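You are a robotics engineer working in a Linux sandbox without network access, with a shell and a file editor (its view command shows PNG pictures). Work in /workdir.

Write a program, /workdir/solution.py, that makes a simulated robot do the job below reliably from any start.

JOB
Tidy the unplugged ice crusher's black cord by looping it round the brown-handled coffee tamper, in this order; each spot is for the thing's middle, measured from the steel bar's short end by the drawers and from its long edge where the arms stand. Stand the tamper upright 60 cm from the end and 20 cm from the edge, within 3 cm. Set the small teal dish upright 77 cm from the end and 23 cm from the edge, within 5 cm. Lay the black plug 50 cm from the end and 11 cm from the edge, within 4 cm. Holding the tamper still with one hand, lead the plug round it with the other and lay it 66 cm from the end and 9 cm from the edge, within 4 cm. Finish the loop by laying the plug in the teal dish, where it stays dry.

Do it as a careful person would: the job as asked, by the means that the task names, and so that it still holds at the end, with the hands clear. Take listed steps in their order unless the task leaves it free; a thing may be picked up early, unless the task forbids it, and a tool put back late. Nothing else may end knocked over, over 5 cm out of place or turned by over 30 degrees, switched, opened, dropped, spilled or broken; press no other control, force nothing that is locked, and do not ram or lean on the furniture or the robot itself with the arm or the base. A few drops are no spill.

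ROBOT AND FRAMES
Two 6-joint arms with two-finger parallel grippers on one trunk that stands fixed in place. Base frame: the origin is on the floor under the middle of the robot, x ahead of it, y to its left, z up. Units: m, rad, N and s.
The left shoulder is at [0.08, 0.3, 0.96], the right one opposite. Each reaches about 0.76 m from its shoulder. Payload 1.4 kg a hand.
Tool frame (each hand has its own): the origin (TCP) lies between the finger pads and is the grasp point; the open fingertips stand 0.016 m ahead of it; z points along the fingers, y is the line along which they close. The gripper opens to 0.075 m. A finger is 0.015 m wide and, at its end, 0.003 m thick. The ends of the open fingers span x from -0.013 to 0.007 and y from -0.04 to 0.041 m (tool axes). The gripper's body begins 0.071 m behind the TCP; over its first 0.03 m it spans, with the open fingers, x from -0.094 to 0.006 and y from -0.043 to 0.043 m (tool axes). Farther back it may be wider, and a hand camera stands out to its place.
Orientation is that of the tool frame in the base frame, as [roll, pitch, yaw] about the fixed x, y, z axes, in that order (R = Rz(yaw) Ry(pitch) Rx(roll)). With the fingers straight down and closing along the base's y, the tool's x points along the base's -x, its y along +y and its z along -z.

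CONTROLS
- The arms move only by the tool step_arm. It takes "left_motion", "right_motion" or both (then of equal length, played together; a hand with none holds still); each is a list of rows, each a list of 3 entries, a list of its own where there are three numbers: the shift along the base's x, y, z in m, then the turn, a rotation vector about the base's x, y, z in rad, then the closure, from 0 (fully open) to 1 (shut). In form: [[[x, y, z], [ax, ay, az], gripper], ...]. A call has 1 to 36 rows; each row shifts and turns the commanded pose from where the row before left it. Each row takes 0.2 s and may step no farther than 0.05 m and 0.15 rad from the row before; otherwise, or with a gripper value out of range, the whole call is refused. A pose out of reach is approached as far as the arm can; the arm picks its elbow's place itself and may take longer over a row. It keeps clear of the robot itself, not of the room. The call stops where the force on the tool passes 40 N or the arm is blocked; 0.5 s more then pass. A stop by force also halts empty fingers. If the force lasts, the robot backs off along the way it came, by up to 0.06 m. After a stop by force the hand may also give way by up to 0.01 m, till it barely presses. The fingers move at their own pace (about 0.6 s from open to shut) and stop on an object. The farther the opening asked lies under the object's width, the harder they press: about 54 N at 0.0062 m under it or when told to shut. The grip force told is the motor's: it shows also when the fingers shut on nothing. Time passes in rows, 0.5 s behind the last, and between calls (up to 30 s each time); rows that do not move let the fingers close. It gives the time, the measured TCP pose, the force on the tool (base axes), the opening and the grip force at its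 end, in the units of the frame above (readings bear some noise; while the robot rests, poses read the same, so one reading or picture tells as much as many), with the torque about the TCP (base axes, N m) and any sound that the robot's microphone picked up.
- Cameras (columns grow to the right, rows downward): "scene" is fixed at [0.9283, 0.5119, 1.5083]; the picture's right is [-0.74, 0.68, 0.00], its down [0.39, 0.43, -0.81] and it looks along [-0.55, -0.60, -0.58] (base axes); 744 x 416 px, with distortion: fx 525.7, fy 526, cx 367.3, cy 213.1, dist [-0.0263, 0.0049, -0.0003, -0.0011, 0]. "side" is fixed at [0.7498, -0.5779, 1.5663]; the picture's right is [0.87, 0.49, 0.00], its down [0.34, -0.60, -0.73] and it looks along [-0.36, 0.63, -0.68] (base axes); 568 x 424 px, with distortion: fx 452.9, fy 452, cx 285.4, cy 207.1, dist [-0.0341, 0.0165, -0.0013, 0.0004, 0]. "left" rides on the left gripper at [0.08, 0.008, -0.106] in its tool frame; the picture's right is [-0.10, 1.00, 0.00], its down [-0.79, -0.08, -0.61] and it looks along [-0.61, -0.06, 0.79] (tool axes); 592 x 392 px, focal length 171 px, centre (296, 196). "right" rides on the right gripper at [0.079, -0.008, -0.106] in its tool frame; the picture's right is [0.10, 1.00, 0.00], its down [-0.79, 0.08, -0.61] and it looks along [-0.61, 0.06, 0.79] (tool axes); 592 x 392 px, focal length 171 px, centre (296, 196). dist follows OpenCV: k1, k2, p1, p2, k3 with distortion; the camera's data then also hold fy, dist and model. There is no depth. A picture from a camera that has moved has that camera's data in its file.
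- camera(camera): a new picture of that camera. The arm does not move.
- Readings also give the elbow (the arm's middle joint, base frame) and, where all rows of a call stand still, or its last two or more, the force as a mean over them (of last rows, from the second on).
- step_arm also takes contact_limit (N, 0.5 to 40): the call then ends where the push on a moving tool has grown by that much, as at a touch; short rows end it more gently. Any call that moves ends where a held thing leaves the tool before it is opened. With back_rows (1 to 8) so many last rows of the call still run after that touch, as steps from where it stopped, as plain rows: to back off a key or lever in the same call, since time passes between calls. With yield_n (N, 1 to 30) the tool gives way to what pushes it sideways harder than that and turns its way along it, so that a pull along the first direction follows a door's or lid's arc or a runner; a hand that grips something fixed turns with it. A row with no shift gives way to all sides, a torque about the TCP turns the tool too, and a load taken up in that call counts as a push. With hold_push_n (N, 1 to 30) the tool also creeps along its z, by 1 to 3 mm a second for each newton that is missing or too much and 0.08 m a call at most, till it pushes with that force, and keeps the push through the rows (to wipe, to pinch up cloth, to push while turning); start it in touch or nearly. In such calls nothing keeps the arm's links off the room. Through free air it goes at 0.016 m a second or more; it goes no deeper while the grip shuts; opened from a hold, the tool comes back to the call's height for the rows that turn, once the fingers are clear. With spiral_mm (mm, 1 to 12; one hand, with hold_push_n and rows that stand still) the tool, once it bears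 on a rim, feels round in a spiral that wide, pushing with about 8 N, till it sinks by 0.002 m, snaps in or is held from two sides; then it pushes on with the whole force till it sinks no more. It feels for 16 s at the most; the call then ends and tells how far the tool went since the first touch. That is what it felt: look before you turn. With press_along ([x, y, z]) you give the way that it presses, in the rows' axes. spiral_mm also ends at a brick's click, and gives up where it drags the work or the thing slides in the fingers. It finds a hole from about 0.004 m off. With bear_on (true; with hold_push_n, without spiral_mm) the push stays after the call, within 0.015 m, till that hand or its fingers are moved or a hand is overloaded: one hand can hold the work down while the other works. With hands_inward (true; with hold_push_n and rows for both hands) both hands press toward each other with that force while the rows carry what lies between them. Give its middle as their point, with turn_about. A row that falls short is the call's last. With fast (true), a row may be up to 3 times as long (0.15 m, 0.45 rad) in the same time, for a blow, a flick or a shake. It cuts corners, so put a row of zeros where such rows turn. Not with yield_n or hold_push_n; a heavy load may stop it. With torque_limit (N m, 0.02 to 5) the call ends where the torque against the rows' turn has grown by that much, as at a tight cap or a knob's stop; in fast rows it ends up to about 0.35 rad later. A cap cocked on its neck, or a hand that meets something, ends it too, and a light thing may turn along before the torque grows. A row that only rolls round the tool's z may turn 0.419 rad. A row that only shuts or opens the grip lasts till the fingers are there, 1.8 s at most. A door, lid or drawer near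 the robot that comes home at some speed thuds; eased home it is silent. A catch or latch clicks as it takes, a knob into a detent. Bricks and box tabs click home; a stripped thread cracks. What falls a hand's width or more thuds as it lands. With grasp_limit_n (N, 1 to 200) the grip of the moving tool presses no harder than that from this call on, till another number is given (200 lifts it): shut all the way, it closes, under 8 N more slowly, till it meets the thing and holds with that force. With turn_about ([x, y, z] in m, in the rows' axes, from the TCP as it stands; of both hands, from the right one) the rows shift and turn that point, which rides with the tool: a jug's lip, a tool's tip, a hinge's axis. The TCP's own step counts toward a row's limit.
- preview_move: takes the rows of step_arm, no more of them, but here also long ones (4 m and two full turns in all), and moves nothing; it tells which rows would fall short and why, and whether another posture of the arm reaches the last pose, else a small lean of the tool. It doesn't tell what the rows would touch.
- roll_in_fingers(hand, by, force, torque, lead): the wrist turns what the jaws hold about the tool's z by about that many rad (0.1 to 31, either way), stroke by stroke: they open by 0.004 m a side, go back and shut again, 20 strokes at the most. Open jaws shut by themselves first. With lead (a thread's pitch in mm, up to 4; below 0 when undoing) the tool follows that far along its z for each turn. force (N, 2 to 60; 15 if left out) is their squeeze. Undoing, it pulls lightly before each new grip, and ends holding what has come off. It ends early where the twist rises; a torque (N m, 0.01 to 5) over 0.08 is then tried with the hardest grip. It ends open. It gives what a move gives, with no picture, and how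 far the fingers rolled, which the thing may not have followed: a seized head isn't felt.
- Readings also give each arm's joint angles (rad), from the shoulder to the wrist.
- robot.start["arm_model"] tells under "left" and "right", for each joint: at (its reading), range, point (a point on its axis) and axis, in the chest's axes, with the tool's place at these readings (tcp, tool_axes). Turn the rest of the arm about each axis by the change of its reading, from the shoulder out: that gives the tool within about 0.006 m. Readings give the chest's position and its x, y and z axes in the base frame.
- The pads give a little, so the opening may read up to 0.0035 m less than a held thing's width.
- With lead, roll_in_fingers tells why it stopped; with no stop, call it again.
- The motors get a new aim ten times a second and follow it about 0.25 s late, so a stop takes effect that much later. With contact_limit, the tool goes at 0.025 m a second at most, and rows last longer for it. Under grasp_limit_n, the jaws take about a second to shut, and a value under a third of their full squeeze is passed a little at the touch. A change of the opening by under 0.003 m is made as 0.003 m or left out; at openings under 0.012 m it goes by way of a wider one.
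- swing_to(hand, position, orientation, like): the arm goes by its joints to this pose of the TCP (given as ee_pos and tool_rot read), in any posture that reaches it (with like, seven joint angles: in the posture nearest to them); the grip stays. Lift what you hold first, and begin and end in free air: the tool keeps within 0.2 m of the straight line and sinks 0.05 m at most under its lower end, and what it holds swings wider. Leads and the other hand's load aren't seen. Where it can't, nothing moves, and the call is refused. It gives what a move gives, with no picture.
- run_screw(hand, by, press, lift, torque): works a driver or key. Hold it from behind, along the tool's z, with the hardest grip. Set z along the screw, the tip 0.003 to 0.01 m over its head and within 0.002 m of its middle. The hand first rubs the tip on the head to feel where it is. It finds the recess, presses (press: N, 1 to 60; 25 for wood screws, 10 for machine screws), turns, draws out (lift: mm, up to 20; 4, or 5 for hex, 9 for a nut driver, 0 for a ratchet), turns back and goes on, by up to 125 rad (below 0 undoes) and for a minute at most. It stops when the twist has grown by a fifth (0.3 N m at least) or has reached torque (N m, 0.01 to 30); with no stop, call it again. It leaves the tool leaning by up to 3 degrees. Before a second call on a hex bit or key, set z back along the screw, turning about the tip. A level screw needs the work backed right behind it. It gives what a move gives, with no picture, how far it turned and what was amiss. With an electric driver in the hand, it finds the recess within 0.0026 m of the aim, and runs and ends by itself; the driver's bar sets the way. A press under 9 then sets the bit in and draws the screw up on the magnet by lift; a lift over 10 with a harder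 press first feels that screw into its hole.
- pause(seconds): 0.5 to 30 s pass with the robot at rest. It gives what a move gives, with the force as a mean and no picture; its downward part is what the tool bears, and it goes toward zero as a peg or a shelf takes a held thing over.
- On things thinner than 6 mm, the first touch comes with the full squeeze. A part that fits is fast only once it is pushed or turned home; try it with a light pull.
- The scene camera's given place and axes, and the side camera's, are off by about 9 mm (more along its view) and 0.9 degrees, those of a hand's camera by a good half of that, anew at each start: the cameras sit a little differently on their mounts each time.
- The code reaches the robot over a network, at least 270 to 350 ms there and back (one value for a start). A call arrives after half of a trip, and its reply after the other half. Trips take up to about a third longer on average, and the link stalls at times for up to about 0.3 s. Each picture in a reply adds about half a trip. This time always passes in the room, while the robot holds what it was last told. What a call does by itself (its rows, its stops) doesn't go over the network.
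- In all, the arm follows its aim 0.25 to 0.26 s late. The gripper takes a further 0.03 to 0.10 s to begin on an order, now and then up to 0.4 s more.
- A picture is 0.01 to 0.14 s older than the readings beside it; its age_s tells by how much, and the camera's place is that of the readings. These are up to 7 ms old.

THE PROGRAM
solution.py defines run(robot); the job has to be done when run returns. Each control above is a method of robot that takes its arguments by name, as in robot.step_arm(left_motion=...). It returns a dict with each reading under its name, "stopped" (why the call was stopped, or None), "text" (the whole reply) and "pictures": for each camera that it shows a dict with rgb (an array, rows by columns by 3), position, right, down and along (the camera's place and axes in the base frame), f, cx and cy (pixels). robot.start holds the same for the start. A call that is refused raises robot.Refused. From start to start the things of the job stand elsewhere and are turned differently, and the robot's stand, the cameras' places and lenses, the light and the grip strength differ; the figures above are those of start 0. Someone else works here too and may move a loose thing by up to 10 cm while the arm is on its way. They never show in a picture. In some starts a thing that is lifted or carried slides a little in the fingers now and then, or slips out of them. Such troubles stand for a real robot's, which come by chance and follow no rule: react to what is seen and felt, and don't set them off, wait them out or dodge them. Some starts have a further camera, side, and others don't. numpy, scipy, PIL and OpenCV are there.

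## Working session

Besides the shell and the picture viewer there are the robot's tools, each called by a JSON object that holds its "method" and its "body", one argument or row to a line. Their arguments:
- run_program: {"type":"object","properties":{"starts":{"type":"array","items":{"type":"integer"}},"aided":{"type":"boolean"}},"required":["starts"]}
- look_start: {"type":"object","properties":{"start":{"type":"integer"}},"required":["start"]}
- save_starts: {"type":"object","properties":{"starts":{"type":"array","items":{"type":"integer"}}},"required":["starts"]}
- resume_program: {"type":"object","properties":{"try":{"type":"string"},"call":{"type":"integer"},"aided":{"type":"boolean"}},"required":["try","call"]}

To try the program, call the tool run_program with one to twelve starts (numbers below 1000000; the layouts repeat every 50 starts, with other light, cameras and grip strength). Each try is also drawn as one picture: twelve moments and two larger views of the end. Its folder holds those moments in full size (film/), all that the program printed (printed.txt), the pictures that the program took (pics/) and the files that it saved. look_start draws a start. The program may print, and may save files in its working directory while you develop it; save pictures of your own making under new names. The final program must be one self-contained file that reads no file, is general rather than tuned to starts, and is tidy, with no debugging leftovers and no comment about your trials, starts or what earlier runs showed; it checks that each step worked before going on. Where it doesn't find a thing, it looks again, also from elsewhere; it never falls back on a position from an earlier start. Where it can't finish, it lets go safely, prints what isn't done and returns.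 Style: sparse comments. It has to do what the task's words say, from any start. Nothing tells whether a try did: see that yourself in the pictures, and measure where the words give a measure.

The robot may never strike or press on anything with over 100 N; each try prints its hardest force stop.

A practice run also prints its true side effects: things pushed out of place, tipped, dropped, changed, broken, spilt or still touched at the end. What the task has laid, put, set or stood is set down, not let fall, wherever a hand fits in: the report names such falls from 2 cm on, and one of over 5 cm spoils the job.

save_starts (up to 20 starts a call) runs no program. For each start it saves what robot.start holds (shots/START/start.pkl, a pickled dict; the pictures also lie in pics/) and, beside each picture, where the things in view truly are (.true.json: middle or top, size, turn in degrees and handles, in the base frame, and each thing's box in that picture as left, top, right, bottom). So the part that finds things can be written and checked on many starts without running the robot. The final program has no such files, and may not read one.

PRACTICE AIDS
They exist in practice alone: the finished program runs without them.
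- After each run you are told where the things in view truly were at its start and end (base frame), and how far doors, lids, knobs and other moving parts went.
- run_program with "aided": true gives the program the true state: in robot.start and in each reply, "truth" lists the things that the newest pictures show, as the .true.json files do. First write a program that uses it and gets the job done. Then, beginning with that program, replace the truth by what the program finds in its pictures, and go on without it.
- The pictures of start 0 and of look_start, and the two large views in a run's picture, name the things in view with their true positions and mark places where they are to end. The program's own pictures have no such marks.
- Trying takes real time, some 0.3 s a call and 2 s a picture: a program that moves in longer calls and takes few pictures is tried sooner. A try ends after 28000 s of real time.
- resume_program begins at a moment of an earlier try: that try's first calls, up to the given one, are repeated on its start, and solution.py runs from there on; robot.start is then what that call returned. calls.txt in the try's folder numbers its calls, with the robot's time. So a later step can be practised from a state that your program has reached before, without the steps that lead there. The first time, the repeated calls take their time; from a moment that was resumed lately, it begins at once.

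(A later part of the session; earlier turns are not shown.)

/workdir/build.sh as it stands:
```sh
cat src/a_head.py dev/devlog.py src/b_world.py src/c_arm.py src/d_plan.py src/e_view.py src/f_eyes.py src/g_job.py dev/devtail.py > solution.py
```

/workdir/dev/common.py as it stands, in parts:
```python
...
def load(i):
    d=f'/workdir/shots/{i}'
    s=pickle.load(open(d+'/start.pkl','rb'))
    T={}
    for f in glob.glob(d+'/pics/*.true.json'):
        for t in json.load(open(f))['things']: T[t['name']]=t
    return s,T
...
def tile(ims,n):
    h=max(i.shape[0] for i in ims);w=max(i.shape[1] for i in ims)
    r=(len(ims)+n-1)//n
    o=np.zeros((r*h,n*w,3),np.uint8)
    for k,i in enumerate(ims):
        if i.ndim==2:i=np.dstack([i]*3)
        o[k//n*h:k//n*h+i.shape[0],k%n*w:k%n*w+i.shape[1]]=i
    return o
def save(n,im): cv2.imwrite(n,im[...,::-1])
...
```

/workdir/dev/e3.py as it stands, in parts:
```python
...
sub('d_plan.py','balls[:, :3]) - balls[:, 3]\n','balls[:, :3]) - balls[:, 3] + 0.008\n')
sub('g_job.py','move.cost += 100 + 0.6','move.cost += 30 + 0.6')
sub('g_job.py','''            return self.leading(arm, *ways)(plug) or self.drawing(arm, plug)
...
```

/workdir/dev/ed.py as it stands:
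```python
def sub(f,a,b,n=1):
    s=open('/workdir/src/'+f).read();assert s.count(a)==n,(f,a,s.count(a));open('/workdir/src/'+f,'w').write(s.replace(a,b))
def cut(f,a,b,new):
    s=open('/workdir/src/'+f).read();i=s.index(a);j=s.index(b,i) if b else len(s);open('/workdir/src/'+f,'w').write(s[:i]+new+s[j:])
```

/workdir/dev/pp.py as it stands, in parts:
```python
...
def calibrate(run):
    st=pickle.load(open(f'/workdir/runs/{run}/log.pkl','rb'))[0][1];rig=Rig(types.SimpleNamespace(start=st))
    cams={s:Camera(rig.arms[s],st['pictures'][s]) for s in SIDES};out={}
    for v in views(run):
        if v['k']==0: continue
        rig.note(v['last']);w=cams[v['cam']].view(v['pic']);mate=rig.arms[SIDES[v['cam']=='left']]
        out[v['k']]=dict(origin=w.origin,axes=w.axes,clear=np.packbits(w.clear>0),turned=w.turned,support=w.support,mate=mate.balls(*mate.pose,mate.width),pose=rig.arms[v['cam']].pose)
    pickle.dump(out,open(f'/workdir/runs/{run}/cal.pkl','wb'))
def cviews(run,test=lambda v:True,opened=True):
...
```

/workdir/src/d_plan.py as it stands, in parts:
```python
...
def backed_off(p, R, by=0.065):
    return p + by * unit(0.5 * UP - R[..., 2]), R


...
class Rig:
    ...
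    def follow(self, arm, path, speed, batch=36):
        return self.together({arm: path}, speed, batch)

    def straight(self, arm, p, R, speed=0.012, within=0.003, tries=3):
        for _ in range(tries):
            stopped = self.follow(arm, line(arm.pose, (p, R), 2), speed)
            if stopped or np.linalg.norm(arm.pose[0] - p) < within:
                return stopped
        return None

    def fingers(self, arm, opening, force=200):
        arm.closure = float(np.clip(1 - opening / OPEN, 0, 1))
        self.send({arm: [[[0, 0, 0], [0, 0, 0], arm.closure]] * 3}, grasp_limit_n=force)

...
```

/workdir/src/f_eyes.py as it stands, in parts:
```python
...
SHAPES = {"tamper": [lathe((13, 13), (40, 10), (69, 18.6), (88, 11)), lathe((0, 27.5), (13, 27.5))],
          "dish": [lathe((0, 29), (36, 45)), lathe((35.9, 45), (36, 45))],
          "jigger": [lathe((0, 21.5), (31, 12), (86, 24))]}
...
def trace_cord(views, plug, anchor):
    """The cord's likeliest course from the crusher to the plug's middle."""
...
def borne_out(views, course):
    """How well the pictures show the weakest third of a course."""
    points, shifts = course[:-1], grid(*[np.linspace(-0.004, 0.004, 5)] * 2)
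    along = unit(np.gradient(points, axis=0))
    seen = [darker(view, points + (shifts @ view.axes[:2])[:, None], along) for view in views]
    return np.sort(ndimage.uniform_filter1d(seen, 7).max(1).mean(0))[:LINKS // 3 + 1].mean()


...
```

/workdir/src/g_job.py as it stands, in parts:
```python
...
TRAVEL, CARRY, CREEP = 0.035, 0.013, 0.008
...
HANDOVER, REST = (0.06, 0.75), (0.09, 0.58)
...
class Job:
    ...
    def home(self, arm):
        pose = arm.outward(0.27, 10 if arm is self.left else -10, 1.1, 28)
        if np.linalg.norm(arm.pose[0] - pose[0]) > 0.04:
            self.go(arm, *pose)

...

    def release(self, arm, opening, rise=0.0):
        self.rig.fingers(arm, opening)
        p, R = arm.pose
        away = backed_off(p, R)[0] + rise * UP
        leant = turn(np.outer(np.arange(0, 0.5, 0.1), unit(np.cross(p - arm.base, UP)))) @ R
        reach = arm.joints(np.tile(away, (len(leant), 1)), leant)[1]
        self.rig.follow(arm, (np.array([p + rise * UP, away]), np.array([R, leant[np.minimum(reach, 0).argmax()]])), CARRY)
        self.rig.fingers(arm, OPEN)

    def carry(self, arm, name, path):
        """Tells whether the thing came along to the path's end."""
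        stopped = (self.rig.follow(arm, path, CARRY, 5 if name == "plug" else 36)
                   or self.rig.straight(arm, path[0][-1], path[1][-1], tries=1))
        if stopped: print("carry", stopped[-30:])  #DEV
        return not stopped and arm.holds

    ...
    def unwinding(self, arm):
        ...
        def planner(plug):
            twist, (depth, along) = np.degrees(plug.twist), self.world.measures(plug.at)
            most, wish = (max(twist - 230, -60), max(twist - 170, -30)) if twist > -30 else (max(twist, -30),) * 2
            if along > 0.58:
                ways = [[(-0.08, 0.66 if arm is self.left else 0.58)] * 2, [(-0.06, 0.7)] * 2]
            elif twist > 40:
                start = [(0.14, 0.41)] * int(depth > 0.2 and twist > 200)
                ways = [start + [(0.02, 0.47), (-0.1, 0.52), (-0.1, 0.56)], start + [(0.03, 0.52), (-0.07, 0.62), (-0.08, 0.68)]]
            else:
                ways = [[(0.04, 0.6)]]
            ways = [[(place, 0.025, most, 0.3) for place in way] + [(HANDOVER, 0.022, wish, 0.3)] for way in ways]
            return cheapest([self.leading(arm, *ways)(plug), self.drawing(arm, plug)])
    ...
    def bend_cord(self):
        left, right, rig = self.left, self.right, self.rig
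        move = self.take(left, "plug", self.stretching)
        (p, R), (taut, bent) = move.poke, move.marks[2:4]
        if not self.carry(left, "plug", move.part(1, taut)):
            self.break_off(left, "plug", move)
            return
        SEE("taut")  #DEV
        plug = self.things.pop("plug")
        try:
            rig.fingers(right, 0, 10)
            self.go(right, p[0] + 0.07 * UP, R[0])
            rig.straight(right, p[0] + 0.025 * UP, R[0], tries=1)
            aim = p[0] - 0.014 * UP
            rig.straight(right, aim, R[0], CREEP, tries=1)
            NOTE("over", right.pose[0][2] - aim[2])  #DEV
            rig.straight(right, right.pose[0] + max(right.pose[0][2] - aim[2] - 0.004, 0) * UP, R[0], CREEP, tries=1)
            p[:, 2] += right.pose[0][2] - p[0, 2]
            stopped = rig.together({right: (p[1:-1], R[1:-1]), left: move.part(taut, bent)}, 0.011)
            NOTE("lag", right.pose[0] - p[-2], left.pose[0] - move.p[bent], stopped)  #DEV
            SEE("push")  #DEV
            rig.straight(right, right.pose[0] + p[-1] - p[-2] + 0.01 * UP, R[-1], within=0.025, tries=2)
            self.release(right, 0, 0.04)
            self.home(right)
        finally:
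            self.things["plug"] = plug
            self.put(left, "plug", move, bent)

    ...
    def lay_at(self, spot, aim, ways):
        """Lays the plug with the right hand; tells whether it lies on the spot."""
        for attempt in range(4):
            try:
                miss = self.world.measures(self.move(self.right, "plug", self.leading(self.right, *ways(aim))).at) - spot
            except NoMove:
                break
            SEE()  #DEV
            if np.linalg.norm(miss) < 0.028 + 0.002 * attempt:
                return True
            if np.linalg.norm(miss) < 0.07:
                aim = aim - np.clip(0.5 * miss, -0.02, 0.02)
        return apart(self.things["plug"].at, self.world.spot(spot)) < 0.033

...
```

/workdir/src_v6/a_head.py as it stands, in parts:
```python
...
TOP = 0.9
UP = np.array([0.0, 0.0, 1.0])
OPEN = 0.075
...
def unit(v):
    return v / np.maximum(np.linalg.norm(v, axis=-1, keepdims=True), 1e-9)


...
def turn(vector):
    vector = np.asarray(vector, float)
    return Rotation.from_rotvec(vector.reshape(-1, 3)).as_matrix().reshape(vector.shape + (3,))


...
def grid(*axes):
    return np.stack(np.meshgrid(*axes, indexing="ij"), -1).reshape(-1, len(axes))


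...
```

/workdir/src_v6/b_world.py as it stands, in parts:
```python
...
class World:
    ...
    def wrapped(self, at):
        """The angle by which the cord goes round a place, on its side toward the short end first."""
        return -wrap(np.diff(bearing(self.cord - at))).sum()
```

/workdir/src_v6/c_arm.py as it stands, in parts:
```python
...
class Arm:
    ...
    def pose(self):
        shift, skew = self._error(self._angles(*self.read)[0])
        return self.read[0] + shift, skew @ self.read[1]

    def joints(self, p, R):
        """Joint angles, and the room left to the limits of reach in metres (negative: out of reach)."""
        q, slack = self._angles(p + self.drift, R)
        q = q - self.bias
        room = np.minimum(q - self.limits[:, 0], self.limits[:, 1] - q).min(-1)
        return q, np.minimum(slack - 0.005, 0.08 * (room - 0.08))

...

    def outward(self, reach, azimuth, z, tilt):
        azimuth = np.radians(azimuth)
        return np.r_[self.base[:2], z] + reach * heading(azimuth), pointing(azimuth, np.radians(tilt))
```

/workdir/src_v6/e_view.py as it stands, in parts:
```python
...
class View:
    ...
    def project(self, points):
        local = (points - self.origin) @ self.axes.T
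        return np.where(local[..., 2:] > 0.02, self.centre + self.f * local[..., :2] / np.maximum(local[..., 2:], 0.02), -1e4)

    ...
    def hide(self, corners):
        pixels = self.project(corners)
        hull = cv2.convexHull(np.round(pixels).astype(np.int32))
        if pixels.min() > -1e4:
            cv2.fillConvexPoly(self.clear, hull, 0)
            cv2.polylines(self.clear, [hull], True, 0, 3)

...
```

{"method": "resume_program", "body": {
  "try": "032_start225",
  "call": 130,
  "aided": true
}}

```text
start 225: the program ran to its end; ended at 260 s after 9 calls; force stops 0; side effects: ice crusher plug is still touched; ice crusher cord is still touched; picture: runs/033_start225/film.png
truly, at the start (base frame, m): coffee tamper middle [0.463, 0.068, 0.944], turned 17.0 degrees; steel bar top top [0.78, 0.5, 0.9], turned -90.0 degrees; olive dish middle [0.657, 0.283, 0.918], turned 138.0 degrees; ice crusher plug middle [0.564, -0.316, 0.921], turned -113.0 degrees; copper jigger middle [0.5, -0.35, 0.943], turned 90.0 degrees; ice crusher cord middle [0.575, -0.16, 0.915]; spoon drawer middle [0.623, -0.35, 0.722], slid to 0.0 (shut 0.0, open 0.46); juice cupboard door middle [0.41, 0.189, 0.474], turned to 0.0 degrees (shut 0.0, open 105.0)
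truly, at the end (base frame, m): coffee tamper middle [0.507, 0.301, 0.944], turned 16.0 degrees; steel bar top top [0.78, 0.5, 0.9], turned -90.0 degrees; olive dish middle [0.657, 0.283, 0.918], turned 138.0 degrees; ice crusher plug middle [0.512, -0.019, 0.929], turned 21.0 degrees; ice crusher cord middle [0.594, -0.144, 0.97]; copper jigger middle [0.5, -0.35, 0.943], turned 90.0 degrees; spoon drawer middle [0.623, -0.35, 0.722], slid to 0.0 (shut 0.0, open 0.46); ice crusher middle [0.845, -0.05, 1.06], turned 90.0 degrees; crushed ice bin middle [0.889, -0.05, 0.973], turned 90.0 degrees; ice crusher hopper drawer middle [0.877, -0.05, 1.161], slid to 0.0 (shut 0.0, open 0.17)
truly, parts that move: spoon drawer slides from 0 (shut) to 460 (open) mm: 0 at the start, 0 to 0 on the way, 0 at the end; juice cupboard door turns from 0 (shut) to 105 (open) degrees: 0 at the start, 0 to 0 on the way, 0 at the end; ice crusher hopper drawer slides from 0 (shut) to 170 (open) mm: 0 at the start, 0 to 0 on the way, 0 at the end; napkin drawer slides from 0 (shut) to 460 (open) mm: 0 at the start, 0 to 0 on the way, 0 at the end
clock: 255.4
left_ee_pos: [0.5112, -0.0282, 0.9517]
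left_tool_rot: [3.138, 0.642, 1.958]
left_force: [-5.4, 3.4, -2.8]
left_torque: [-0.06, -0.06, -0.03]
left_gripper_width: 0.0354
left_grip_force: 60.0
left_joint angles: [0.564, 0.836, 0.0, 0.826, 0.93, 1.218, -0.518]
left_elbow: [0.2429, 0.1849, 1.1371]
right_ee_pos: [0.5724, -0.1832, 0.9452]
right_tool_rot: [-3.075, 0.377, 3.103]
right_force: [-0.5, 0.5, -0.1]
right_torque: [-0.04, -0.02, 0.01]
right_gripper_width: 0.0
right_grip_force: 11.8
right_joint angles: [0.255, 1.11, 0.0, 0.257, 1.429, 1.742, 0.278]
right_elbow: [0.308, -0.235, 1.0769]
right hand out of reach, approached as far as the arm can: row 1 (row 1: the arm can't take that pose from this posture; short by 0.009 m and 0.0 rad)
right joints allow a turn about the tool's z of: [1.745, 0.0]
chest position: [-0.0, -0.0002, 0.96]
chest axes: [[1.0, 0.0, 0.0], [0.0, 1.0, 0.0]
(np.float64(0.029930181789839867), np.float64(0.06361900542545224))
[0, 0, 0.03] right hand would fall short: row 1 (row 1: the arm can't take that pose from this posture; short by 0.028 m and 0.0 rad; no clear posture reaches the last pose from here; it does with the tool turned 
[0, 0.02, 0] right hand would fall short: row 1 (row 1: the arm can't take that pose from this posture; short by 0.013 m and 0.0 rad; no clear posture reaches the last pose from here; it does with the tool turned 
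[0, -0.02, 0] every row is in reach
[-0.02, 0, 0] every row is in reach
[0.02, 0, 0] right hand would fall short: row 1 (row 1: the arm can't take that pose from this posture; short by 0.02 m and 0.0 rad; no clear posture reaches the last pose from here; it does with the tool turned b
[0, -0.01, 0.03] right hand would fall short: row 1 (row 1: the arm can't take that pose from this posture; short by 0.029 m and 0.0 rad; no clear posture reaches the last pose from here; it does with the tool turned
```

```bash
cd /workdir/dev && export OMP_NUM_THREADS=1; python3 - <<'E'
from ed import *
sub('c_arm.py','''    def outward(self, reach''','''    def leant(self, p, R, margin=0.0):
        """These tool axes, leant outward as far as it takes to reach a point."""
        options = turn(np.outer(np.arange(0, 0.5, 0.1), unit(np.cross(p - self.base, UP)))) @ R
        return options[np.minimum(self.joints(np.tile(p, (len(options), 1)), options)[1], margin).argmax()]

    def outward(self, reach''')
cut('g_job.py','    def release(self','    def carry(self','''    def withdraw(self, arm, rise):
        p, R = arm.pose
        points = np.array([p, backed_off(p, R)[0]]) + rise * UP
        self.rig.follow(arm, (points, np.array([arm.leant(points[0], R) if rise else R, arm.leant(points[1], R)])), CARRY)

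    def release(self, arm, opening, rise=0.0):
        self.rig.fingers(arm, opening)
        self.withdraw(arm, rise)
        self.rig.fingers(arm, OPEN)

''')
sub('g_job.py','''            rig.straight(right, right.pose[0] + p[-1] - p[-2] + 0.01 * UP, R[-1], within=0.025, tries=2)
            self.release(right, 0, 0.04)
            self.home(right)
''','''            loose = right.pose[0] + p[-1] - p[-2] + 0.01 * UP
            rig.straight(right, loose, right.leant(loose + 0.04 * UP, R[-1], 0.012), within=0.025, tries=2)
            self.withdraw(right, 0.04)
            self.home(right)
            rig.fingers(right, OPEN)
''')
sub('g_job.py','''max(twist - 170, -30)) if twist > -30''','''max(twist - 170, 0 if twist > 40 else -30)) if twist > -30''')
sub('g_job.py','''[(HANDOVER, 0.022, wish, 0.3)]''','''[(HANDOVER, 0.022, wish, 0.8)]''')
sub('g_job.py','''< 0.028 + 0.002 * attempt''','''< 0.024 + 0.003 * attempt''')
E
cat s4.py
```

```text
from pp import *
ims=[]
for run in sys.argv[1:]:
    run=os.path.basename(glob.glob(f'/workdir/runs/*{run}')[-1]);V=[v for v in cviews(run,lambda v:v['tag']=='S5')][-2:];T=V[-1]['T']
    c=T['steel bar top']['top'];o=np.array([c[0]-.375,c[1]-1.143,TOP]);t=np.r_[T['coffee tamper']['centre'][:2],TOP]
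    course,s=trace_cord([v['w'] for v in V],np.array(T['ice crusher plug']['centre']),o+[.325,.523,.05])
    k=apart(course,t).argmin();print(run,round(s,2),'top',round(1000*(course[:,2].max()-TOP)),'near',round(1000*apart(course,t).min()),round(1000*(course[k,2]-TOP)),(1000*(course[::3,2]-TOP)).round().astype(int))
    for v in V:
        w=v['w'];at=t+[0,.05,.03];d=np.linalg.norm(at-w.origin);ray=(at-w.origin)/d;side=unit(np.cross(ray,UP));dn=np.cross(ray,side);r=.2;S=320
        g=grid(np.linspace(-r*.6,r*.6,S*3//5),np.linspace(-r,r,S));im=(255*(cv2.remap(w.rgb,w.project(at+g@np.array([dn,side])).reshape(-1,S,2).astype(np.float32),None,cv2.INTER_CUBIC)/255.)**.7).astype(np.uint8)
        cv2.putText(im,run[9:],(2,11),0,.4,(255,255,0),1);ims.append(im)
save('/workdir/view/m.png',tile(ims,4))
```

```bash
cd /workdir/dev && export OMP_NUM_THREADS=1; cat > s17.py <<'E'
# final traces
from pp import *
ims=[]
for run in sys.argv[1:]:
    run=glob.glob(f'/workdir/runs/*{run}')[-1];L=pickle.load(open(run+'/log.pkl','rb'));C=pickle.load(open(run+'/cal.pkl','rb'))
    ks=[k for k in sorted(C) if L[k][0]=='S5'][-2:];th={s['name']:s['at'] for k in sorted(C) for s in C[k]['saw'] if s['score']>.25};ws=[]
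    for k in ks:
        p=next(iter(L[k][1]['pictures'].values()));v=C[k];w=View(dict(p,position=v['origin'],right=v['axes'][0],down=v['axes'][1],along=v['axes'][2]));w.clear=np.unpackbits(v['clear']).reshape(392,592).astype(np.float32)
        for n in SHAPES:
            for part in sum(SHAPES[n],[]): w.hide(part+th[n])
        ws.append(w)
    cr=th['jigger']+[.23,.23,0];st=pickle.load(open(glob.glob(run+'/state_S5*')[-1],'rb')) if 0 else None
    anchor=[s['course'][0] for k in sorted(C) for s in C[k]['saw'] if s['course'] is not None][-1]
    c=trace_cord(ws,th['dish']+.025*UP,anchor);w_=World(cord=c)
    print(run[-3:],round(borne_out(ws,c),2),round(np.degrees(w_.wrapped(th['tamper']))),(1000*(c[::3,2]-TOP)).round().astype(int))
    for w in ws:
        at=th['tamper']+[0,.04,.03];d=np.linalg.norm(at-w.origin);ray=(at-w.origin)/d;side=unit(np.cross(ray,unit(UP+[.7,0,0])));dn=np.cross(ray,side);r=.2;S=320
        g=grid(np.linspace(-r*.7,r*.7,224),np.linspace(-r,r,S));q=w.project(at+g@np.array([dn,side])).reshape(-1,S,2).astype(np.float32)
        im=(255*(cv2.remap(w.rgb,q,None,cv2.INTER_CUBIC)/255.)**.7*(.75+.25*cv2.remap(w.clear,q,None,0)[...,None])).astype(np.uint8)
        e=c-w.origin;e=e*(d/(e@ray))[:,None]
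        for x,y in zip(e@side,e@dn): cv2.circle(im,(int(S/2+x/r*S/2),int(112+y/r*S/2)),1,(255,0,255),-1)
        cv2.putText(im,run[-3:],(2,11),0,.4,(255,255,0),1);ims.append(im)
save('/workdir/view/m.png',tile(ims,4))
E
python3 s17.py 254 032_start223 224 032_start225 228 230
```

```text
254 0.35 -108 [43 42 33 18  3 13 26 23 27 34 31 24]
223 0.5 248 [27 32 45 54 63 72 71 67 62 60 66 54]
224 0.17 -103 [47 24 12  3  3 12 16 20 20 14  3  7]
225 0.48 241 [44 21  2 13 32 49 51 54 56 59 58 47]
228 0.5 254 [27  7  7  9 12 12  4 11 18 25 33 29]
230 0.39 252 [12  6 11 20 39 61 64 56 38 20  4 12]
```

View /workdir/view/m.png

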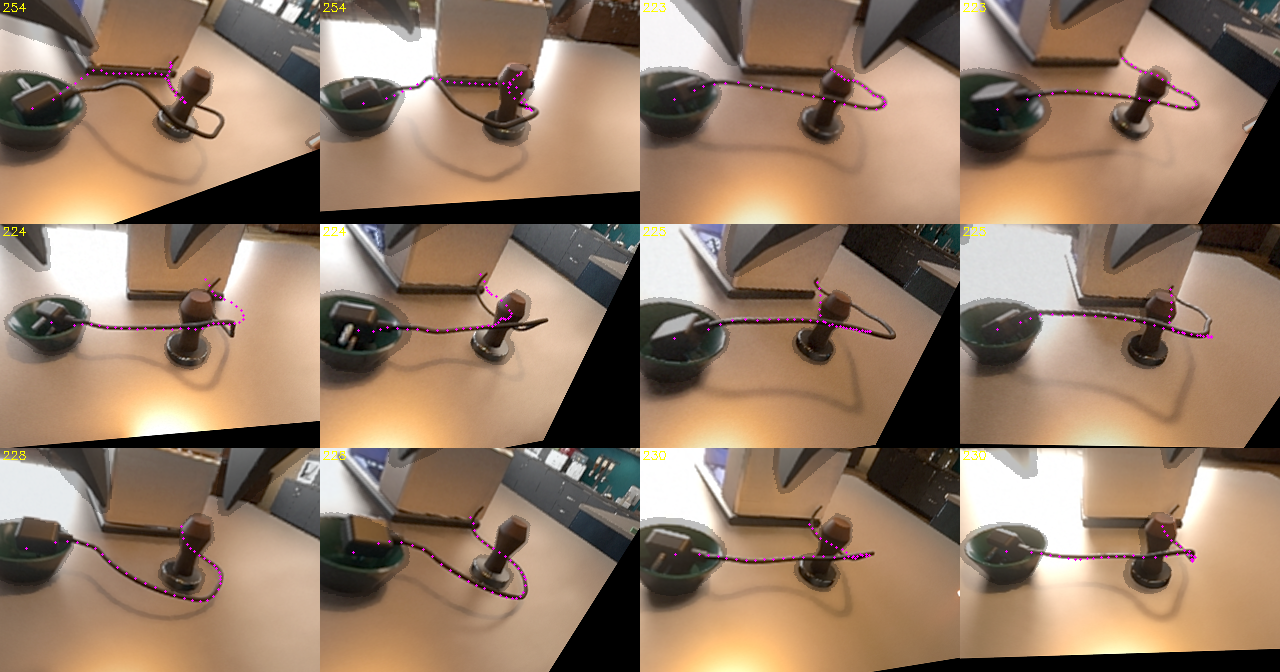

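```bash
cd /workdir && sh build.sh
```

```text
(no output)
```

{"method": "run_program", "body": {
  "starts": [231,232,233,234,235,236,237,238],
  "aided": true
}}

```text
start 231: the program ran to its end; ended at 657 s after 333 calls; force stops 0; side effects: none; picture: runs/034_start231/film.png
truly, at the start (base frame, m): coffee tamper middle [0.533, 0.015, 0.944], turned 73.0 degrees; steel bar top top [0.78, 0.5, 0.9], turned -90.0 degrees; olive dish middle [0.513, 0.263, 0.918], turned 63.0 degrees; ice crusher plug middle [0.688, -0.127, 0.921], turned -91.0 degrees; copper jigger middle [0.5, -0.35, 0.943], turned 90.0 degrees; fork middle [0.504, -0.463, 0.696], turned -108.0 degrees; spoon drawer middle [0.623, -0.35, 0.722], slid to 0.0 (shut 0.0, open 0.46); juice carton middle [0.515, 0.288, 0.596], turned -92.0 degrees; juice carton middle [0.512, 0.378, 0.596], turned -89.0 degrees; juice carton middle [0.512, 0.171, 0.596], turned -93.0 degrees; ice crusher cord middle [0.62, -0.066, 0.914]; juice cupboard door middle [0.41, 0.189, 0.474], turned to 0.0 degrees (shut 0.0, open 105.0)
truly, at the end (base frame, m): coffee tamper middle [0.609, -0.04, 0.944], turned 19.0 degrees; steel bar top top [0.78, 0.5, 0.9], turned -90.0 degrees; olive dish middle [0.634, 0.134, 0.918], turned 54.0 degrees; ice crusher plug middle [0.639, 0.122, 0.932], turned 78.0 degrees; copper jigger middle [0.5, -0.35, 0.943], turned 90.0 degrees; lid middle [0.515, 0.288, 0.711], turned -92.0 degrees; ice crusher cord middle [0.6, -0.033, 0.961]
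truly, parts that move: spoon drawer slides from 0 (shut) to 460 (open) mm: 0 at the start, 0 to 0 on the way, 0 at the end; juice cupboard door turns from 0 (shut) to 105 (open) degrees: 0 at the start, 0 to 0 on the way, 0 at the end; ice crusher hopper drawer slides from 0 (shut) to 170 (open) mm: 0 at the start, 0 to 0 on the way, 0 at the end
start [283 506] th 170 true [283 516  21]
carry fell short
hand0 [ 48 462] th 57 true [ 46 472  20]
hand1 [ 66 728] th -16 true [ 68 747  21]
bend [ 75 607] th -87 true [ 77 614  18]
missed plug 0.0038
arch [204 597] 72
S3 [135 503] th -63 true [135 510  21]
S4 [ 70 660] th -88 true [ 71 668  21]
S5 [236 773] th -114 true [234 765  32] tamper [204 603] dish [229 777]

start 232: the program ran to its end; ended at 467 s after 265 calls; force stops 0; side effects: none; picture: runs/034_start232/film.png
truly, at the start (base frame, m): coffee tamper middle [0.503, 0.102, 0.944], turned -140.0 degrees; steel bar top top [0.78, 0.45, 0.9], turned -90.0 degrees; olive dish middle [0.512, 0.258, 0.918], turned 120.0 degrees; ice crusher plug middle [0.635, -0.26, 0.92], turned -96.0 degrees; copper jigger middle [0.5, -0.4, 0.943], turned 90.0 degrees; ice crusher cord middle [0.598, -0.159, 0.914]; spoon drawer middle [0.623, -0.4, 0.722], slid to 0.0 (shut 0.0, open 0.46); ice maker flap middle [0.391, 0.665, 0.671], turned to -0.0 degrees (shut 0.0, open 95.0)
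truly, at the end (base frame, m): coffee tamper middle [0.606, -0.095, 0.944], turned 179.0 degrees; steel bar top top [0.78, 0.45, 0.9], turned -90.0 degrees; olive dish middle [0.628, 0.082, 0.918], turned 111.0 degrees; ice crusher plug middle [0.626, 0.08, 0.927], turned -9.0 degrees; copper jigger middle [0.5, -0.4, 0.943], turned 90.0 degrees; ice crusher cord middle [0.621, -0.094, 0.939]; lid middle [0.515, 0.238, 0.711], turned -92.0 degrees
truly, parts that move: spoon drawer slides from 0 (shut) to 460 (open) mm: 0 at the start, 0 to 0 on the way, 0 at the end; ice maker flap turns from 0 (shut) to 95 (open) degrees: -0 at the start, -0 to -0 on the way, -0 at the end; ice crusher hopper drawer slides from 0 (shut) to 170 (open) mm: 0 at the start, 0 to 0 on the way, 0 at the end
start [231 428] th 173 true [230 433  20]
missed plug 0.0
hand0 [ 71 759] th 1 true [ 65 766  21]
bend [ 83 589] th -58 true [ 79 592  21]
arch [213 595] 64
S3 [110 497] th -41 true [108 503  22]
S4 [ 76 671] th -58 true [ 73 667  21]
S5 [225 773] th -107 true [221 773  27] tamper [201 598] dish [223 775]

start 233: the program ran to its end; ended at 288 s after 144 calls; force stops 2, the hardest at 40 N; side effects: none; picture: runs/034_start233/film.png
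truly, at the start (base frame, m): coffee tamper middle [0.461, 0.027, 0.944], turned 164.0 degrees; steel bar top top [0.78, 0.45, 0.9], turned -90.0 degrees; olive dish middle [0.544, 0.268, 0.918], turned 9.0 degrees; ice crusher plug middle [0.529, -0.307, 0.921], turned -132.0 degrees; copper jigger middle [0.5, -0.4, 0.943], turned 90.0 degrees; ice crusher cord middle [0.571, -0.16, 0.914]; spoon drawer middle [0.623, -0.4, 0.722], slid to 0.0 (shut 0.0, open 0.46); ice maker flap middle [0.391, 0.665, 0.671], turned to -0.0 degrees (shut 0.0, open 95.0)
truly, at the end (base frame, m): coffee tamper middle [0.629, 0.168, 0.944], turned 163.0 degrees; steel bar top top [0.78, 0.45, 0.9], turned -90.0 degrees; olive dish middle [0.544, 0.268, 0.918], turned 9.0 degrees; ice crusher plug middle [0.38, -0.051, 0.835], turned 44.0 degrees; copper jigger middle [0.5, -0.4, 0.943], turned 90.0 degrees; ice crusher cord middle [0.556, -0.085, 0.908]; lid middle [0.515, 0.238, 0.711], turned -92.0 degrees
truly, parts that move: spoon drawer slides from 0 (shut) to 460 (open) mm: 0 at the start, 0 to 0 on the way, 0 at the end; ice maker flap turns from 0 (shut) to 95 (open) degrees: -0 at the start, -0 to -0 on the way, -0 at the end; ice crusher hopper drawer slides from 0 (shut) to 170 (open) mm: 0 at the start, 0 to 0 on the way, 0 at the end; napkin drawer slides from 0 (shut) to 460 (open) mm: 0 at the start, 0 to 0 on the way, 0 at the end
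start [124 376] th 138 true [124 386  21]
hand0 [ 50 754] th -2 true [ 48 760  21]
bend [ 41 573] th -29 true [ 42 582  21]
carry fell short
Stopped: the right arm is blocked
Not done: stand the tamper; set the dish; lay the plug on its first spot; lead it round the tamper; lay it in the dish

start 234: the program ran to its end; ended at 439 s after 251 calls; force stops 0; side effects: none; picture: runs/034_start234/film.png
truly, at the start (base frame, m): coffee tamper middle [0.474, -0.038, 0.944], turned -155.0 degrees; steel bar top top [0.73, 0.45, 0.9], turned -90.0 degrees; olive dish middle [0.563, 0.309, 0.918], turned -43.0 degrees; ice crusher plug middle [0.504, -0.317, 0.921], turned 139.0 degrees; copper jigger middle [0.45, -0.4, 0.943], turned 90.0 degrees; ice crusher cord middle [0.575, -0.155, 0.914]; spoon drawer middle [0.573, -0.4, 0.722], slid to 0.0 (shut 0.0, open 0.46); juice carton middle [0.462, 0.328, 0.596], turned -89.0 degrees; juice carton middle [0.465, 0.238, 0.596], turned -92.0 degrees; juice carton middle [0.462, 0.121, 0.596], turned -93.0 degrees; ice maker flap middle [0.341, 0.665, 0.671], turned to -0.0 degrees (shut 0.0, open 95.0); juice cupboard door middle [0.36, 0.139, 0.474], turned to 0.0 degrees (shut 0.0, open 105.0)
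truly, at the end (base frame, m): coffee tamper middle [0.561, -0.098, 0.944], turned -156.0 degrees; steel bar top top [0.73, 0.45, 0.9], turned -90.0 degrees; olive dish middle [0.587, 0.087, 0.918], turned -37.0 degrees; ice crusher plug middle [0.439, -0.163, 0.92], turned -6.0 degrees; copper jigger middle [0.45, -0.4, 0.943], turned 90.0 degrees; ice crusher cord middle [0.524, -0.133, 0.941]; teaspoon middle [0.442, -0.275, 0.692], turned -78.0 degrees
truly, parts that move: spoon drawer slides from 0 (shut) to 460 (open) mm: 0 at the start, 0 to 0 on the way, 0 at the end; ice maker flap turns from 0 (shut) to 95 (open) degrees: -0 at the start, -0 to -0 on the way, -0 at the end; juice cupboard door turns from 0 (shut) to 105 (open) degrees: 0 at the start, 0 to 0 on the way, 0 at the end; ice crusher hopper drawer slides from 0 (shut) to 170 (open) mm: 0 at the start, 0 to 0 on the way, 0 at the end
start [149 374] th 49 true [149 376  21]
hand0 [ 71 760] th -45 true [ 64 752  21]
bend [ 88 582] th 311 true [ 87 583  23]
carry fell short
Stopped: the plug could not be laid on its first spot
Not done: lay the plug on its first spot; lead it round the tamper; lay it in the dish
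S3 [ 87 537] th -47 true [ 84 530  20]

start 235: the program ran to its end; ended at 466 s after 262 calls; force stops 0; side effects: none; picture: runs/034_start235/film.png
truly, at the start (base frame, m): coffee tamper middle [0.431, -0.036, 0.944], turned 80.0 degrees; steel bar top top [0.73, 0.45, 0.9], turned -90.0 degrees; olive dish middle [0.469, 0.173, 0.918], turned 156.0 degrees; ice crusher plug middle [0.557, -0.306, 0.921], turned 144.0 degrees; copper jigger middle [0.45, -0.4, 0.943], turned 90.0 degrees; spoon drawer middle [0.573, -0.4, 0.722], slid to 0.0 (shut 0.0, open 0.46); ice crusher cord middle [0.602, -0.146, 0.915]; juice carton middle [0.465, 0.238, 0.596], turned -92.0 degrees; ice maker flap middle [0.341, 0.665, 0.671], turned to -0.0 degrees (shut 0.0, open 95.0); juice cupboard door middle [0.36, 0.139, 0.474], turned to 0.0 degrees (shut 0.0, open 105.0)
truly, at the end (base frame, m): coffee tamper middle [0.552, -0.098, 0.944], turned 80.0 degrees; steel bar top top [0.73, 0.45, 0.9], turned -90.0 degrees; olive dish middle [0.574, 0.089, 0.918], turned 147.0 degrees; ice crusher plug middle [0.569, 0.096, 0.926], turned -102.0 degrees; copper jigger middle [0.45, -0.4, 0.943], turned 90.0 degrees; ice crusher cord middle [0.561, -0.079, 0.938]; teaspoon middle [0.442, -0.275, 0.692], turned -78.0 degrees
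truly, parts that move: spoon drawer slides from 0 (shut) to 460 (open) mm: 0 at the start, 0 to 0 on the way, 0 at the end; ice maker flap turns from 0 (shut) to 95 (open) degrees: -0 at the start, -0 to -0 on the way, -0 at the end; juice cupboard door turns from 0 (shut) to 105 (open) degrees: 0 at the start, 0 to 0 on the way, 0 at the end; ice crusher hopper drawer slides from 0 (shut) to 170 (open) mm: 0 at the start, 0 to 0 on the way, 0 at the end
start [203 384] th 54 true [202 387  21]
hand0 [ 67 762] th -29 true [ 60 752  21]
bend [ 70 585] th -43 true [ 71 589  24]
arch [199 614] 74
S3 [112 497] th -37 true [114 502  25]
S4 [ 89 659] th -64 true [ 86 660  23]
S5 [220 776] th -126 true [214 789  26] tamper [197 595] dish [219 782]

start 236: the program ran to its end; ended at 356 s after 129 calls; force stops 0; side effects: none; picture: runs/034_start236/film.png
truly, at the start (base frame, m): coffee tamper middle [0.508, 0.076, 0.944], turned -104.0 degrees; steel bar top top [0.78, 0.4, 0.9], turned -90.0 degrees; olive dish middle [0.502, 0.247, 0.918], turned -50.0 degrees; ice crusher plug middle [0.691, -0.306, 0.921], turned -135.0 degrees; copper jigger middle [0.5, -0.45, 0.943], turned 90.0 degrees; ice crusher cord middle [0.636, -0.182, 0.916]; spoon drawer middle [0.623, -0.45, 0.722], slid to 0.0 (shut 0.0, open 0.46); ice maker flap middle [0.391, 0.615, 0.671], turned to -0.0 degrees (shut 0.0, open 95.0)
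truly, at the end (base frame, m): coffee tamper middle [0.629, 0.114, 0.944], turned -104.0 degrees; steel bar top top [0.78, 0.4, 0.9], turned -90.0 degrees; olive dish middle [0.502, 0.247, 0.918], turned -50.0 degrees; ice crusher plug middle [0.384, -0.117, 0.853], turned 87.0 degrees; copper jigger middle [0.5, -0.45, 0.943], turned 90.0 degrees; ice crusher cord middle [0.582, -0.115, 0.914]; lid middle [0.512, 0.278, 0.711], turned -89.0 degrees
truly, parts that move: spoon drawer slides from 0 (shut) to 460 (open) mm: 0 at the start, 0 to 0 on the way, 0 at the end; ice maker flap turns from 0 (shut) to 95 (open) degrees: -0 at the start, -0 to -0 on the way, -0 at the end; ice crusher hopper drawer slides from 0 (shut) to 170 (open) mm: 0 at the start, 0 to 0 on the way, 0 at the end; ice crusher switch turns from 0 (shut) to 44 (open) degrees: -0 at the start, -0 to -0 on the way, -0 at the end
start [288 440] th 135 true [286 437  21]
carry d pose is now the measured one
hand0 [322 626] th -15 true [-21 626 -47]
hand1 [322 626] th -15 true [-21 626 -47]
hand2 [322 626] th -15 true [-21 626 -47]
hand3 [181 672] th 56 true [-21 626 -47]
Stopped: the plug is not to be seen where it can be taken
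Not done: stand the tamper; set the dish; lay the plug on its first spot; lead it round the tamper; lay it in the dish

start 237: the program ran to its end; ended at 441 s after 243 calls; force stops 0; side effects: none; picture: runs/034_start237/film.png
truly, at the start (base frame, m): coffee tamper middle [0.477, -0.039, 0.944], turned 54.0 degrees; steel bar top top [0.78, 0.4, 0.9], turned -90.0 degrees; olive dish middle [0.525, 0.213, 0.918], turned 60.0 degrees; ice crusher plug middle [0.534, -0.363, 0.921], turned 109.0 degrees; copper jigger middle [0.5, -0.45, 0.943], turned 90.0 degrees; spoon drawer middle [0.623, -0.45, 0.722], slid to 0.0 (shut 0.0, open 0.46); ice crusher cord middle [0.693, -0.319, 0.915]; ice maker flap middle [0.391, 0.615, 0.671], turned to -0.0 degrees (shut 0.0, open 95.0)
truly, at the end (base frame, m): coffee tamper middle [0.615, -0.144, 0.944], turned 12.0 degrees; steel bar top top [0.78, 0.4, 0.9], turned -90.0 degrees; olive dish middle [0.633, 0.03, 0.918], turned 47.0 degrees; ice crusher plug middle [0.642, 0.031, 0.926], turned -13.0 degrees; copper jigger middle [0.5, -0.45, 0.943], turned 90.0 degrees; ice crusher cord middle [0.613, -0.141, 0.916]; lid middle [0.512, 0.278, 0.711], turned -89.0 degrees
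truly, parts that move: spoon drawer slides from 0 (shut) to 460 (open) mm: 0 at the start, 0 to 0 on the way, 0 at the end; ice maker flap turns from 0 (shut) to 95 (open) degrees: -0 at the start, -0 to -0 on the way, -0 at the end; ice crusher hopper drawer slides from 0 (shut) to 170 (open) mm: 0 at the start, 0 to 0 on the way, 0 at the end; ice crusher switch turns from 0 (shut) to 44 (open) degrees: -0 at the start, -0 to -0 on the way, -0 at the end
start [128 382] th 17 true [129 380  21]
hand0 [ 99 704] th -53 true [100 704  21]
bend [ 83 588] th -60 true [ 88 589  21]
arch [215 608] 32
S3 [109 496] th -44 true [114 496  21]
S4 [ 84 657] th -65 true [ 88 653  21]
S5 [228 777] th -102 true [237 774  26] tamper [210 599] dish [228 773]

start 238: the program ran to its end; ended at 464 s after 248 calls; force stops 0; side effects: none; picture: runs/034_start238/film.png
truly, at the start (base frame, m): coffee tamper middle [0.416, 0.098, 0.944], turned -14.0 degrees; steel bar top top [0.73, 0.5, 0.9], turned -90.0 degrees; olive dish middle [0.528, 0.262, 0.918], turned -55.0 degrees; ice crusher plug middle [0.56, -0.137, 0.921], turned 123.0 degrees; copper jigger middle [0.45, -0.35, 0.943], turned 90.0 degrees; spoon drawer middle [0.573, -0.35, 0.722], slid to 0.0 (shut 0.0, open 0.46); juice carton middle [0.465, 0.288, 0.596], turned -92.0 degrees; juice carton middle [0.462, 0.378, 0.596], turned -89.0 degrees; juice carton middle [0.462, 0.171, 0.596], turned -93.0 degrees; ice crusher cord middle [0.632, -0.033, 0.914]; juice cupboard door middle [0.36, 0.189, 0.474], turned to 0.0 degrees (shut 0.0, open 105.0)
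truly, at the end (base frame, m): coffee tamper middle [0.562, -0.039, 0.944], turned -6.0 degrees; steel bar top top [0.73, 0.5, 0.9], turned -90.0 degrees; olive dish middle [0.586, 0.144, 0.918], turned -56.0 degrees; ice crusher plug middle [0.577, 0.146, 0.924], turned -44.0 degrees; copper jigger middle [0.45, -0.35, 0.943], turned 90.0 degrees; ice crusher cord middle [0.562, -0.034, 0.933]; teaspoon middle [0.442, -0.225, 0.692], turned -78.0 degrees; fork middle [0.454, -0.463, 0.696], turned -108.0 degrees
truly, parts that move: spoon drawer slides from 0 (shut) to 460 (open) mm: 0 at the start, 0 to 0 on the way, 0 at the end; juice cupboard door turns from 0 (shut) to 105 (open) degrees: 0 at the start, 0 to 0 on the way, 0 at the end; ice crusher hopper drawer slides from 0 (shut) to 170 (open) mm: 0 at the start, 0 to 0 on the way, 0 at the end
start [205 498] th 30 true [205 506  21]
hand0 [ 93 733] th -59 true [ 90 738  21]
bend [108 585] th -92 true [111 592  21]
arch [211 610] 72
S3 [116 494] th -65 true [115 499  21]
S4 [ 93 671] th -84 true [ 95 678  20]
S5 [227 782] th -121 true [222 789  24] tamper [207 604] dish [231 787]
```

```bash
cd /workdir/dev && export OMP_NUM_THREADS=1; sed -n '/== bend/,$p' ../runs/034_start233/notes.txt | grep -v "^bite\|^way\|   lag" | cut -c1-190 | tail -75 | head -90
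```

```text
  step right 14 t 166.0 [0.5565, -0.0246, 1.0082] F [-2.9, -1.7, -1.0] w 0.0 0.1 
  step right 5 t 167.8 [0.5409, -0.0333, 0.9419] F [9.1, 5.4, 8.8] w 0.0 0.0 
  step right 5 t 169.9 [0.5494, -0.0255, 0.9311] F [3.4, 2.7, 11.6] w 0.0 0.1 
over 0.014
  step right 2 t 171.2 [0.5549, -0.0213, 0.932] F [-7.7, -3.7, 3.7] w 0.0 0.3 
  step right 33 t 178.9 [0.5695, -0.2779, 0.9336] F [-5.9, 0.1, -1.6] w 0.0 0.1 
  step left 33 t 178.9 [0.5226, -0.091, 0.9641] F [0.9, -0.9, -0.3] w 0.036 49.2 
lag [0.023 0.008 0.003] [-0.014 -0.005 -0.   ] None
  step right 5 t 181.4 [0.5924, -0.236, 0.9435] F [5.1, 0.9, 2.3] w 0.0 0.1 
  step right 9 t 184.0 [0.5745, -0.2352, 1.0375] F [1.5, 0.5, -0.8] w 0.0 0.1 
  step right 9 t 186.6 [0.3233, -0.3486, 1.1206] F [3.7, 1.2, 3.7] w 0.0 0.0 
  step right 3 t 188.4 [0.3224, -0.3483, 1.1192] F [0.2, 0.5, 0.3] w 0.075 0.1 
  step left 5 t 190.2 [0.5639, -0.1206, 0.963] F [-3.9, 5.2, -1.9] w 0.036 48.8 
  step left 5 t 192.1 [0.5101, -0.1161, 0.9483] F [4.6, -4.3, 0.6] w 0.036 49.2 
  step left 1 t 193.1 [0.5004, -0.1166, 0.9474] F [-0.4, 1.1, -2.1] w 0.036 48.9 
  step left 2 t 194.4 [0.4934, -0.1168, 0.9564] F [7.7, -6.8, 0.8] w 0.036 48.9 
  step left 2 t 195.7 [0.4954, -0.1182, 0.9478] F [9.2, -10.0, 2.8] w 0.036 49.2 
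  step left 1 t 196.7 [0.4966, -0.1169, 0.9471] F [-3.2, 2.7, -1.2] w 0.036 48.6 
  step left 3 t 198.8 [0.4962, -0.1173, 0.9473] F [-0.8, 1.6, -1.2] w 0.06 0.1 
  step left 6 t 200.8 [0.4762, -0.0988, 1.0015] F [5.6, -5.5, 1.0] w 0.06 0.0 
  step left 3 t 202.5 [0.4762, -0.0988, 1.0012] F [5.4, -4.9, 2.0] w 0.075 0.1 
saw 24 plug 0.39 [ 43 574] was [ 91 580] -32 err [ 3. -3.]
  step left 16 t 208.2 [0.324, 0.3516, 1.1149] F [-0.4, -0.6, -4.3] w 0.075 0.1 
  step right 7 t 210.7 [0.4637, -0.2272, 1.1105] F [-5.3, -1.5, -4.9] w 0.075 0.1 
  step right 3 t 212.9 [0.5383, -0.2743, 1.1088] F [-9.2, -0.2, -8.1] w 0.075 0.0 
saw 26 plug 0.43 [ 41 573] was [ 43 574] -29 err [ 1. -4.]
cord 0.58 -44 plug -29
saw 26 plug 0.43 [ 41 573] was None -29 err [ 1. -4.]
bend [ 41 573] th -29 true [ 42 582  21]
  step right 9 t 220.1 [0.328, -0.3511, 1.1148] F [3.6, -0.3, 5.1] w 0.075 0.1 
wrap -226.0 0.029
twists [-29. -29. -49. -69. -59. -59. -59.] lean [0. 0. 0. 0. 0. 0. 0.] 0.703
poke [-10.  24.] 0.022
twists [-29. -29. -49. -69. -59. -59. -59.] lean [0. 0. 0. 0. 0. 0. 0.] 0.704
poke [-20.  30.] 0.021
twists [-29. -29. -49. -69. -59. -59. -59.] lean [0. 0. 0. 0. 0. 0. 0.] 0.704
poke [-20.  36.] 0.022
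== bend call 111
twists [-29. -29. -49. -69. -59. -59. -59.] lean [0. 0. 0. 0. 0. 0. 0.] 0.703
poke [-10.  24.] 0.022
twists [-29. -29. -49. -69. -59. -59. -59.] lean [0. 0. 0. 0. 0. 0. 0.] 0.704
poke [-20.  30.] 0.021
twists [-29. -29. -49. -69. -59. -59. -59.] lean [0. 0. 0. 0. 0. 0. 0.] 0.704
poke [-20.  36.] 0.022
plan plug left 0.704 tilt 52.0 y [0.694 0.615 0.376]
  step left 16 t 229.5 [0.4038, -0.1098, 1.0122] F [-2.2, 2.4, 1.2] w 0.075 0.1 
saw 28 plug 0.59 [ 44 576] was [ 41 573] -37 err [ 4. -1.]
  step left 3 t 232.3 [0.4027, -0.1106, 1.0123] F [-0.8, 2.6, 1.2] w 0.075 0.1 
  step left 4 t 233.9 [0.4225, -0.1184, 0.9697] F [-3.2, 2.6, 0.1] w 0.075 0.0 
  step left 3 t 235.5 [0.4386, -0.1287, 0.9521] F [-0.1, -0.9, 0.0] w 0.075 0.0 
  step left 3 t 237.2 [0.4407, -0.1291, 0.9537] F [-2.9, 2.8, 0.9] w 0.036 50.0 
  step left 5 t 239.6 [0.4159, -0.0961, 0.959] F [1.9, -4.7, 0.0] w 0.036 49.6 
  step left 5 t 241.4 [0.3866, -0.0429, 0.9616] F [5.2, -6.9, -0.8] w 0.036 50.1 
  step left 5 t 243.2 [0.3565, 0.0098, 0.964] F [3.6, -5.2, 1.0] w 0.035 49.9 
  step left 3 t 244.6 [0.3597, 0.029, 0.9704] F [1.5, -2.8, 0.1] w 0.035 50.1 
  step left 1 t 245.7 [0.3567, 0.0336, 0.9752] F [3.0, -3.7, -0.9] w 0.035 50.0 
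  step right 3 t 252.1 [0.3256, -0.3518, 1.1135] F [-1.3, 0.4, 0.1] w 0.0 0.0 
  step right 14 t 256.2 [0.5786, -0.0079, 1.0298] F [-7.1, -5.0, -2.4] w 0.0 0.3 stopped in row 14 (right hand): the arm was blocked; the commanded pose is now the measured one stops so far:
  step right 1 t 257.5 [0.5716, -0.0125, 0.9857] F [-24.8, -15.9, -9.2] w 0.0 0.1 stopped in row 1 (right hand): the force on the tool passed its limit at 40 N (the readings are from after t
  step right 1 t 259.3 [0.559, -0.0181, 0.9553] F [2.9, 1.6, -1.0] w 0.0 0.2 stopped in row 1 (right hand): the force on the tool passed its limit at 40 N (the readings are from after the st
  step left 5 t 261.1 [0.4044, -0.0017, 0.9691] F [-7.0, 4.2, -2.3] w 0.035 50.1  stops so far: 3, the hardest at 40 N
  step left 5 t 262.9 [0.4547, -0.04, 0.9694] F [-6.0, 3.6, -2.9] w 0.035 50.2  stops so far: 3, the hardest at 40 N
  step left 5 t 264.0 [0.4585, -0.0434, 0.9682] F [-5.7, 3.9, -1.1] w 0.035 50.3  left hand out of reach, approached as far as the arm can: row 1 (row 1: the arm would meet the other arm; sh
  step left 5 t 265.0 [0.4586, -0.0435, 0.9683] F [-5.6, 3.6, -0.7] w 0.035 50.2  left hand out of reach, approached as far as the arm can: row 1 (row 1: the arm would meet the other arm; sh
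  step left 5 t 266.0 [0.4586, -0.0435, 0.9683] F [-5.4, 3.8, -1.5] w 0.035 49.8  left hand out of reach, approached as far as the arm can: row 1 (row 1: the arm would meet the other arm; sh
  step left 2 t 267.3 [0.4613, -0.0455, 0.9655] F [-1.4, 2.0, 3.0] w 0.035 49.8  stops so far: 3, the hardest at 40 N
  step left 2 t 268.5 [0.4623, -0.0466, 0.9619] F [-2.7, 2.7, 3.8] w 0.035 50.0  stops so far: 3, the hardest at 40 N
  step left 3 t 270.7 [0.4636, -0.0462, 0.9622] F [-0.4, 0.7, 3.2] w 0.059 0.1  stops so far: 3, the hardest at 40 N
  step left 6 t 272.8 [0.4466, -0.0136, 0.9953] F [2.3, -2.2, -1.5] w 0.059 0.1  stops so far: 3, the hardest at 40 N
  step left 3 t 274.4 [0.4468, -0.014, 0.9958] F [1.3, -2.0, -0.6] w 0.075 0.0  stops so far: 3, the hardest at 40 N
  step right 3 t 276.2 [0.5646, -0.0189, 0.9688] F [-6.6, -4.7, -4.2] w 0.075 0.1  stops so far: 3, the hardest at 40 N
  step right 6 t 278.3 [0.5379, -0.0196, 1.0271] F [8.2, 4.6, 3.0] w 0.075 0.1  stops so far: 3, the hardest at 40 N
  step right 3 t 279.7 [0.5383, -0.0192, 1.0277] F [7.0, 4.6, 5.2] w 0.075 0.1  stops so far: 3, the hardest at 40 N
  step left 18 t 284.2 [0.3259, 0.3488, 1.1106] F [-0.4, -0.2, -3.5] w 0.075 0.0  stops so far: 3, the hardest at 40 N
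  step right 13 t 287.6 [0.3274, -0.349, 1.119] F [2.9, -0.5, 5.2] w 0.075 0.2  stops so far: 3, the hardest at 40 N
```

```bash
cd /workdir/dev && export OMP_NUM_THREADS=1; S=255 python3 sc.py 034_start233:hand,bend 034_start234:bend,S3 034_start236:hand0
```

```text
(no output)
```

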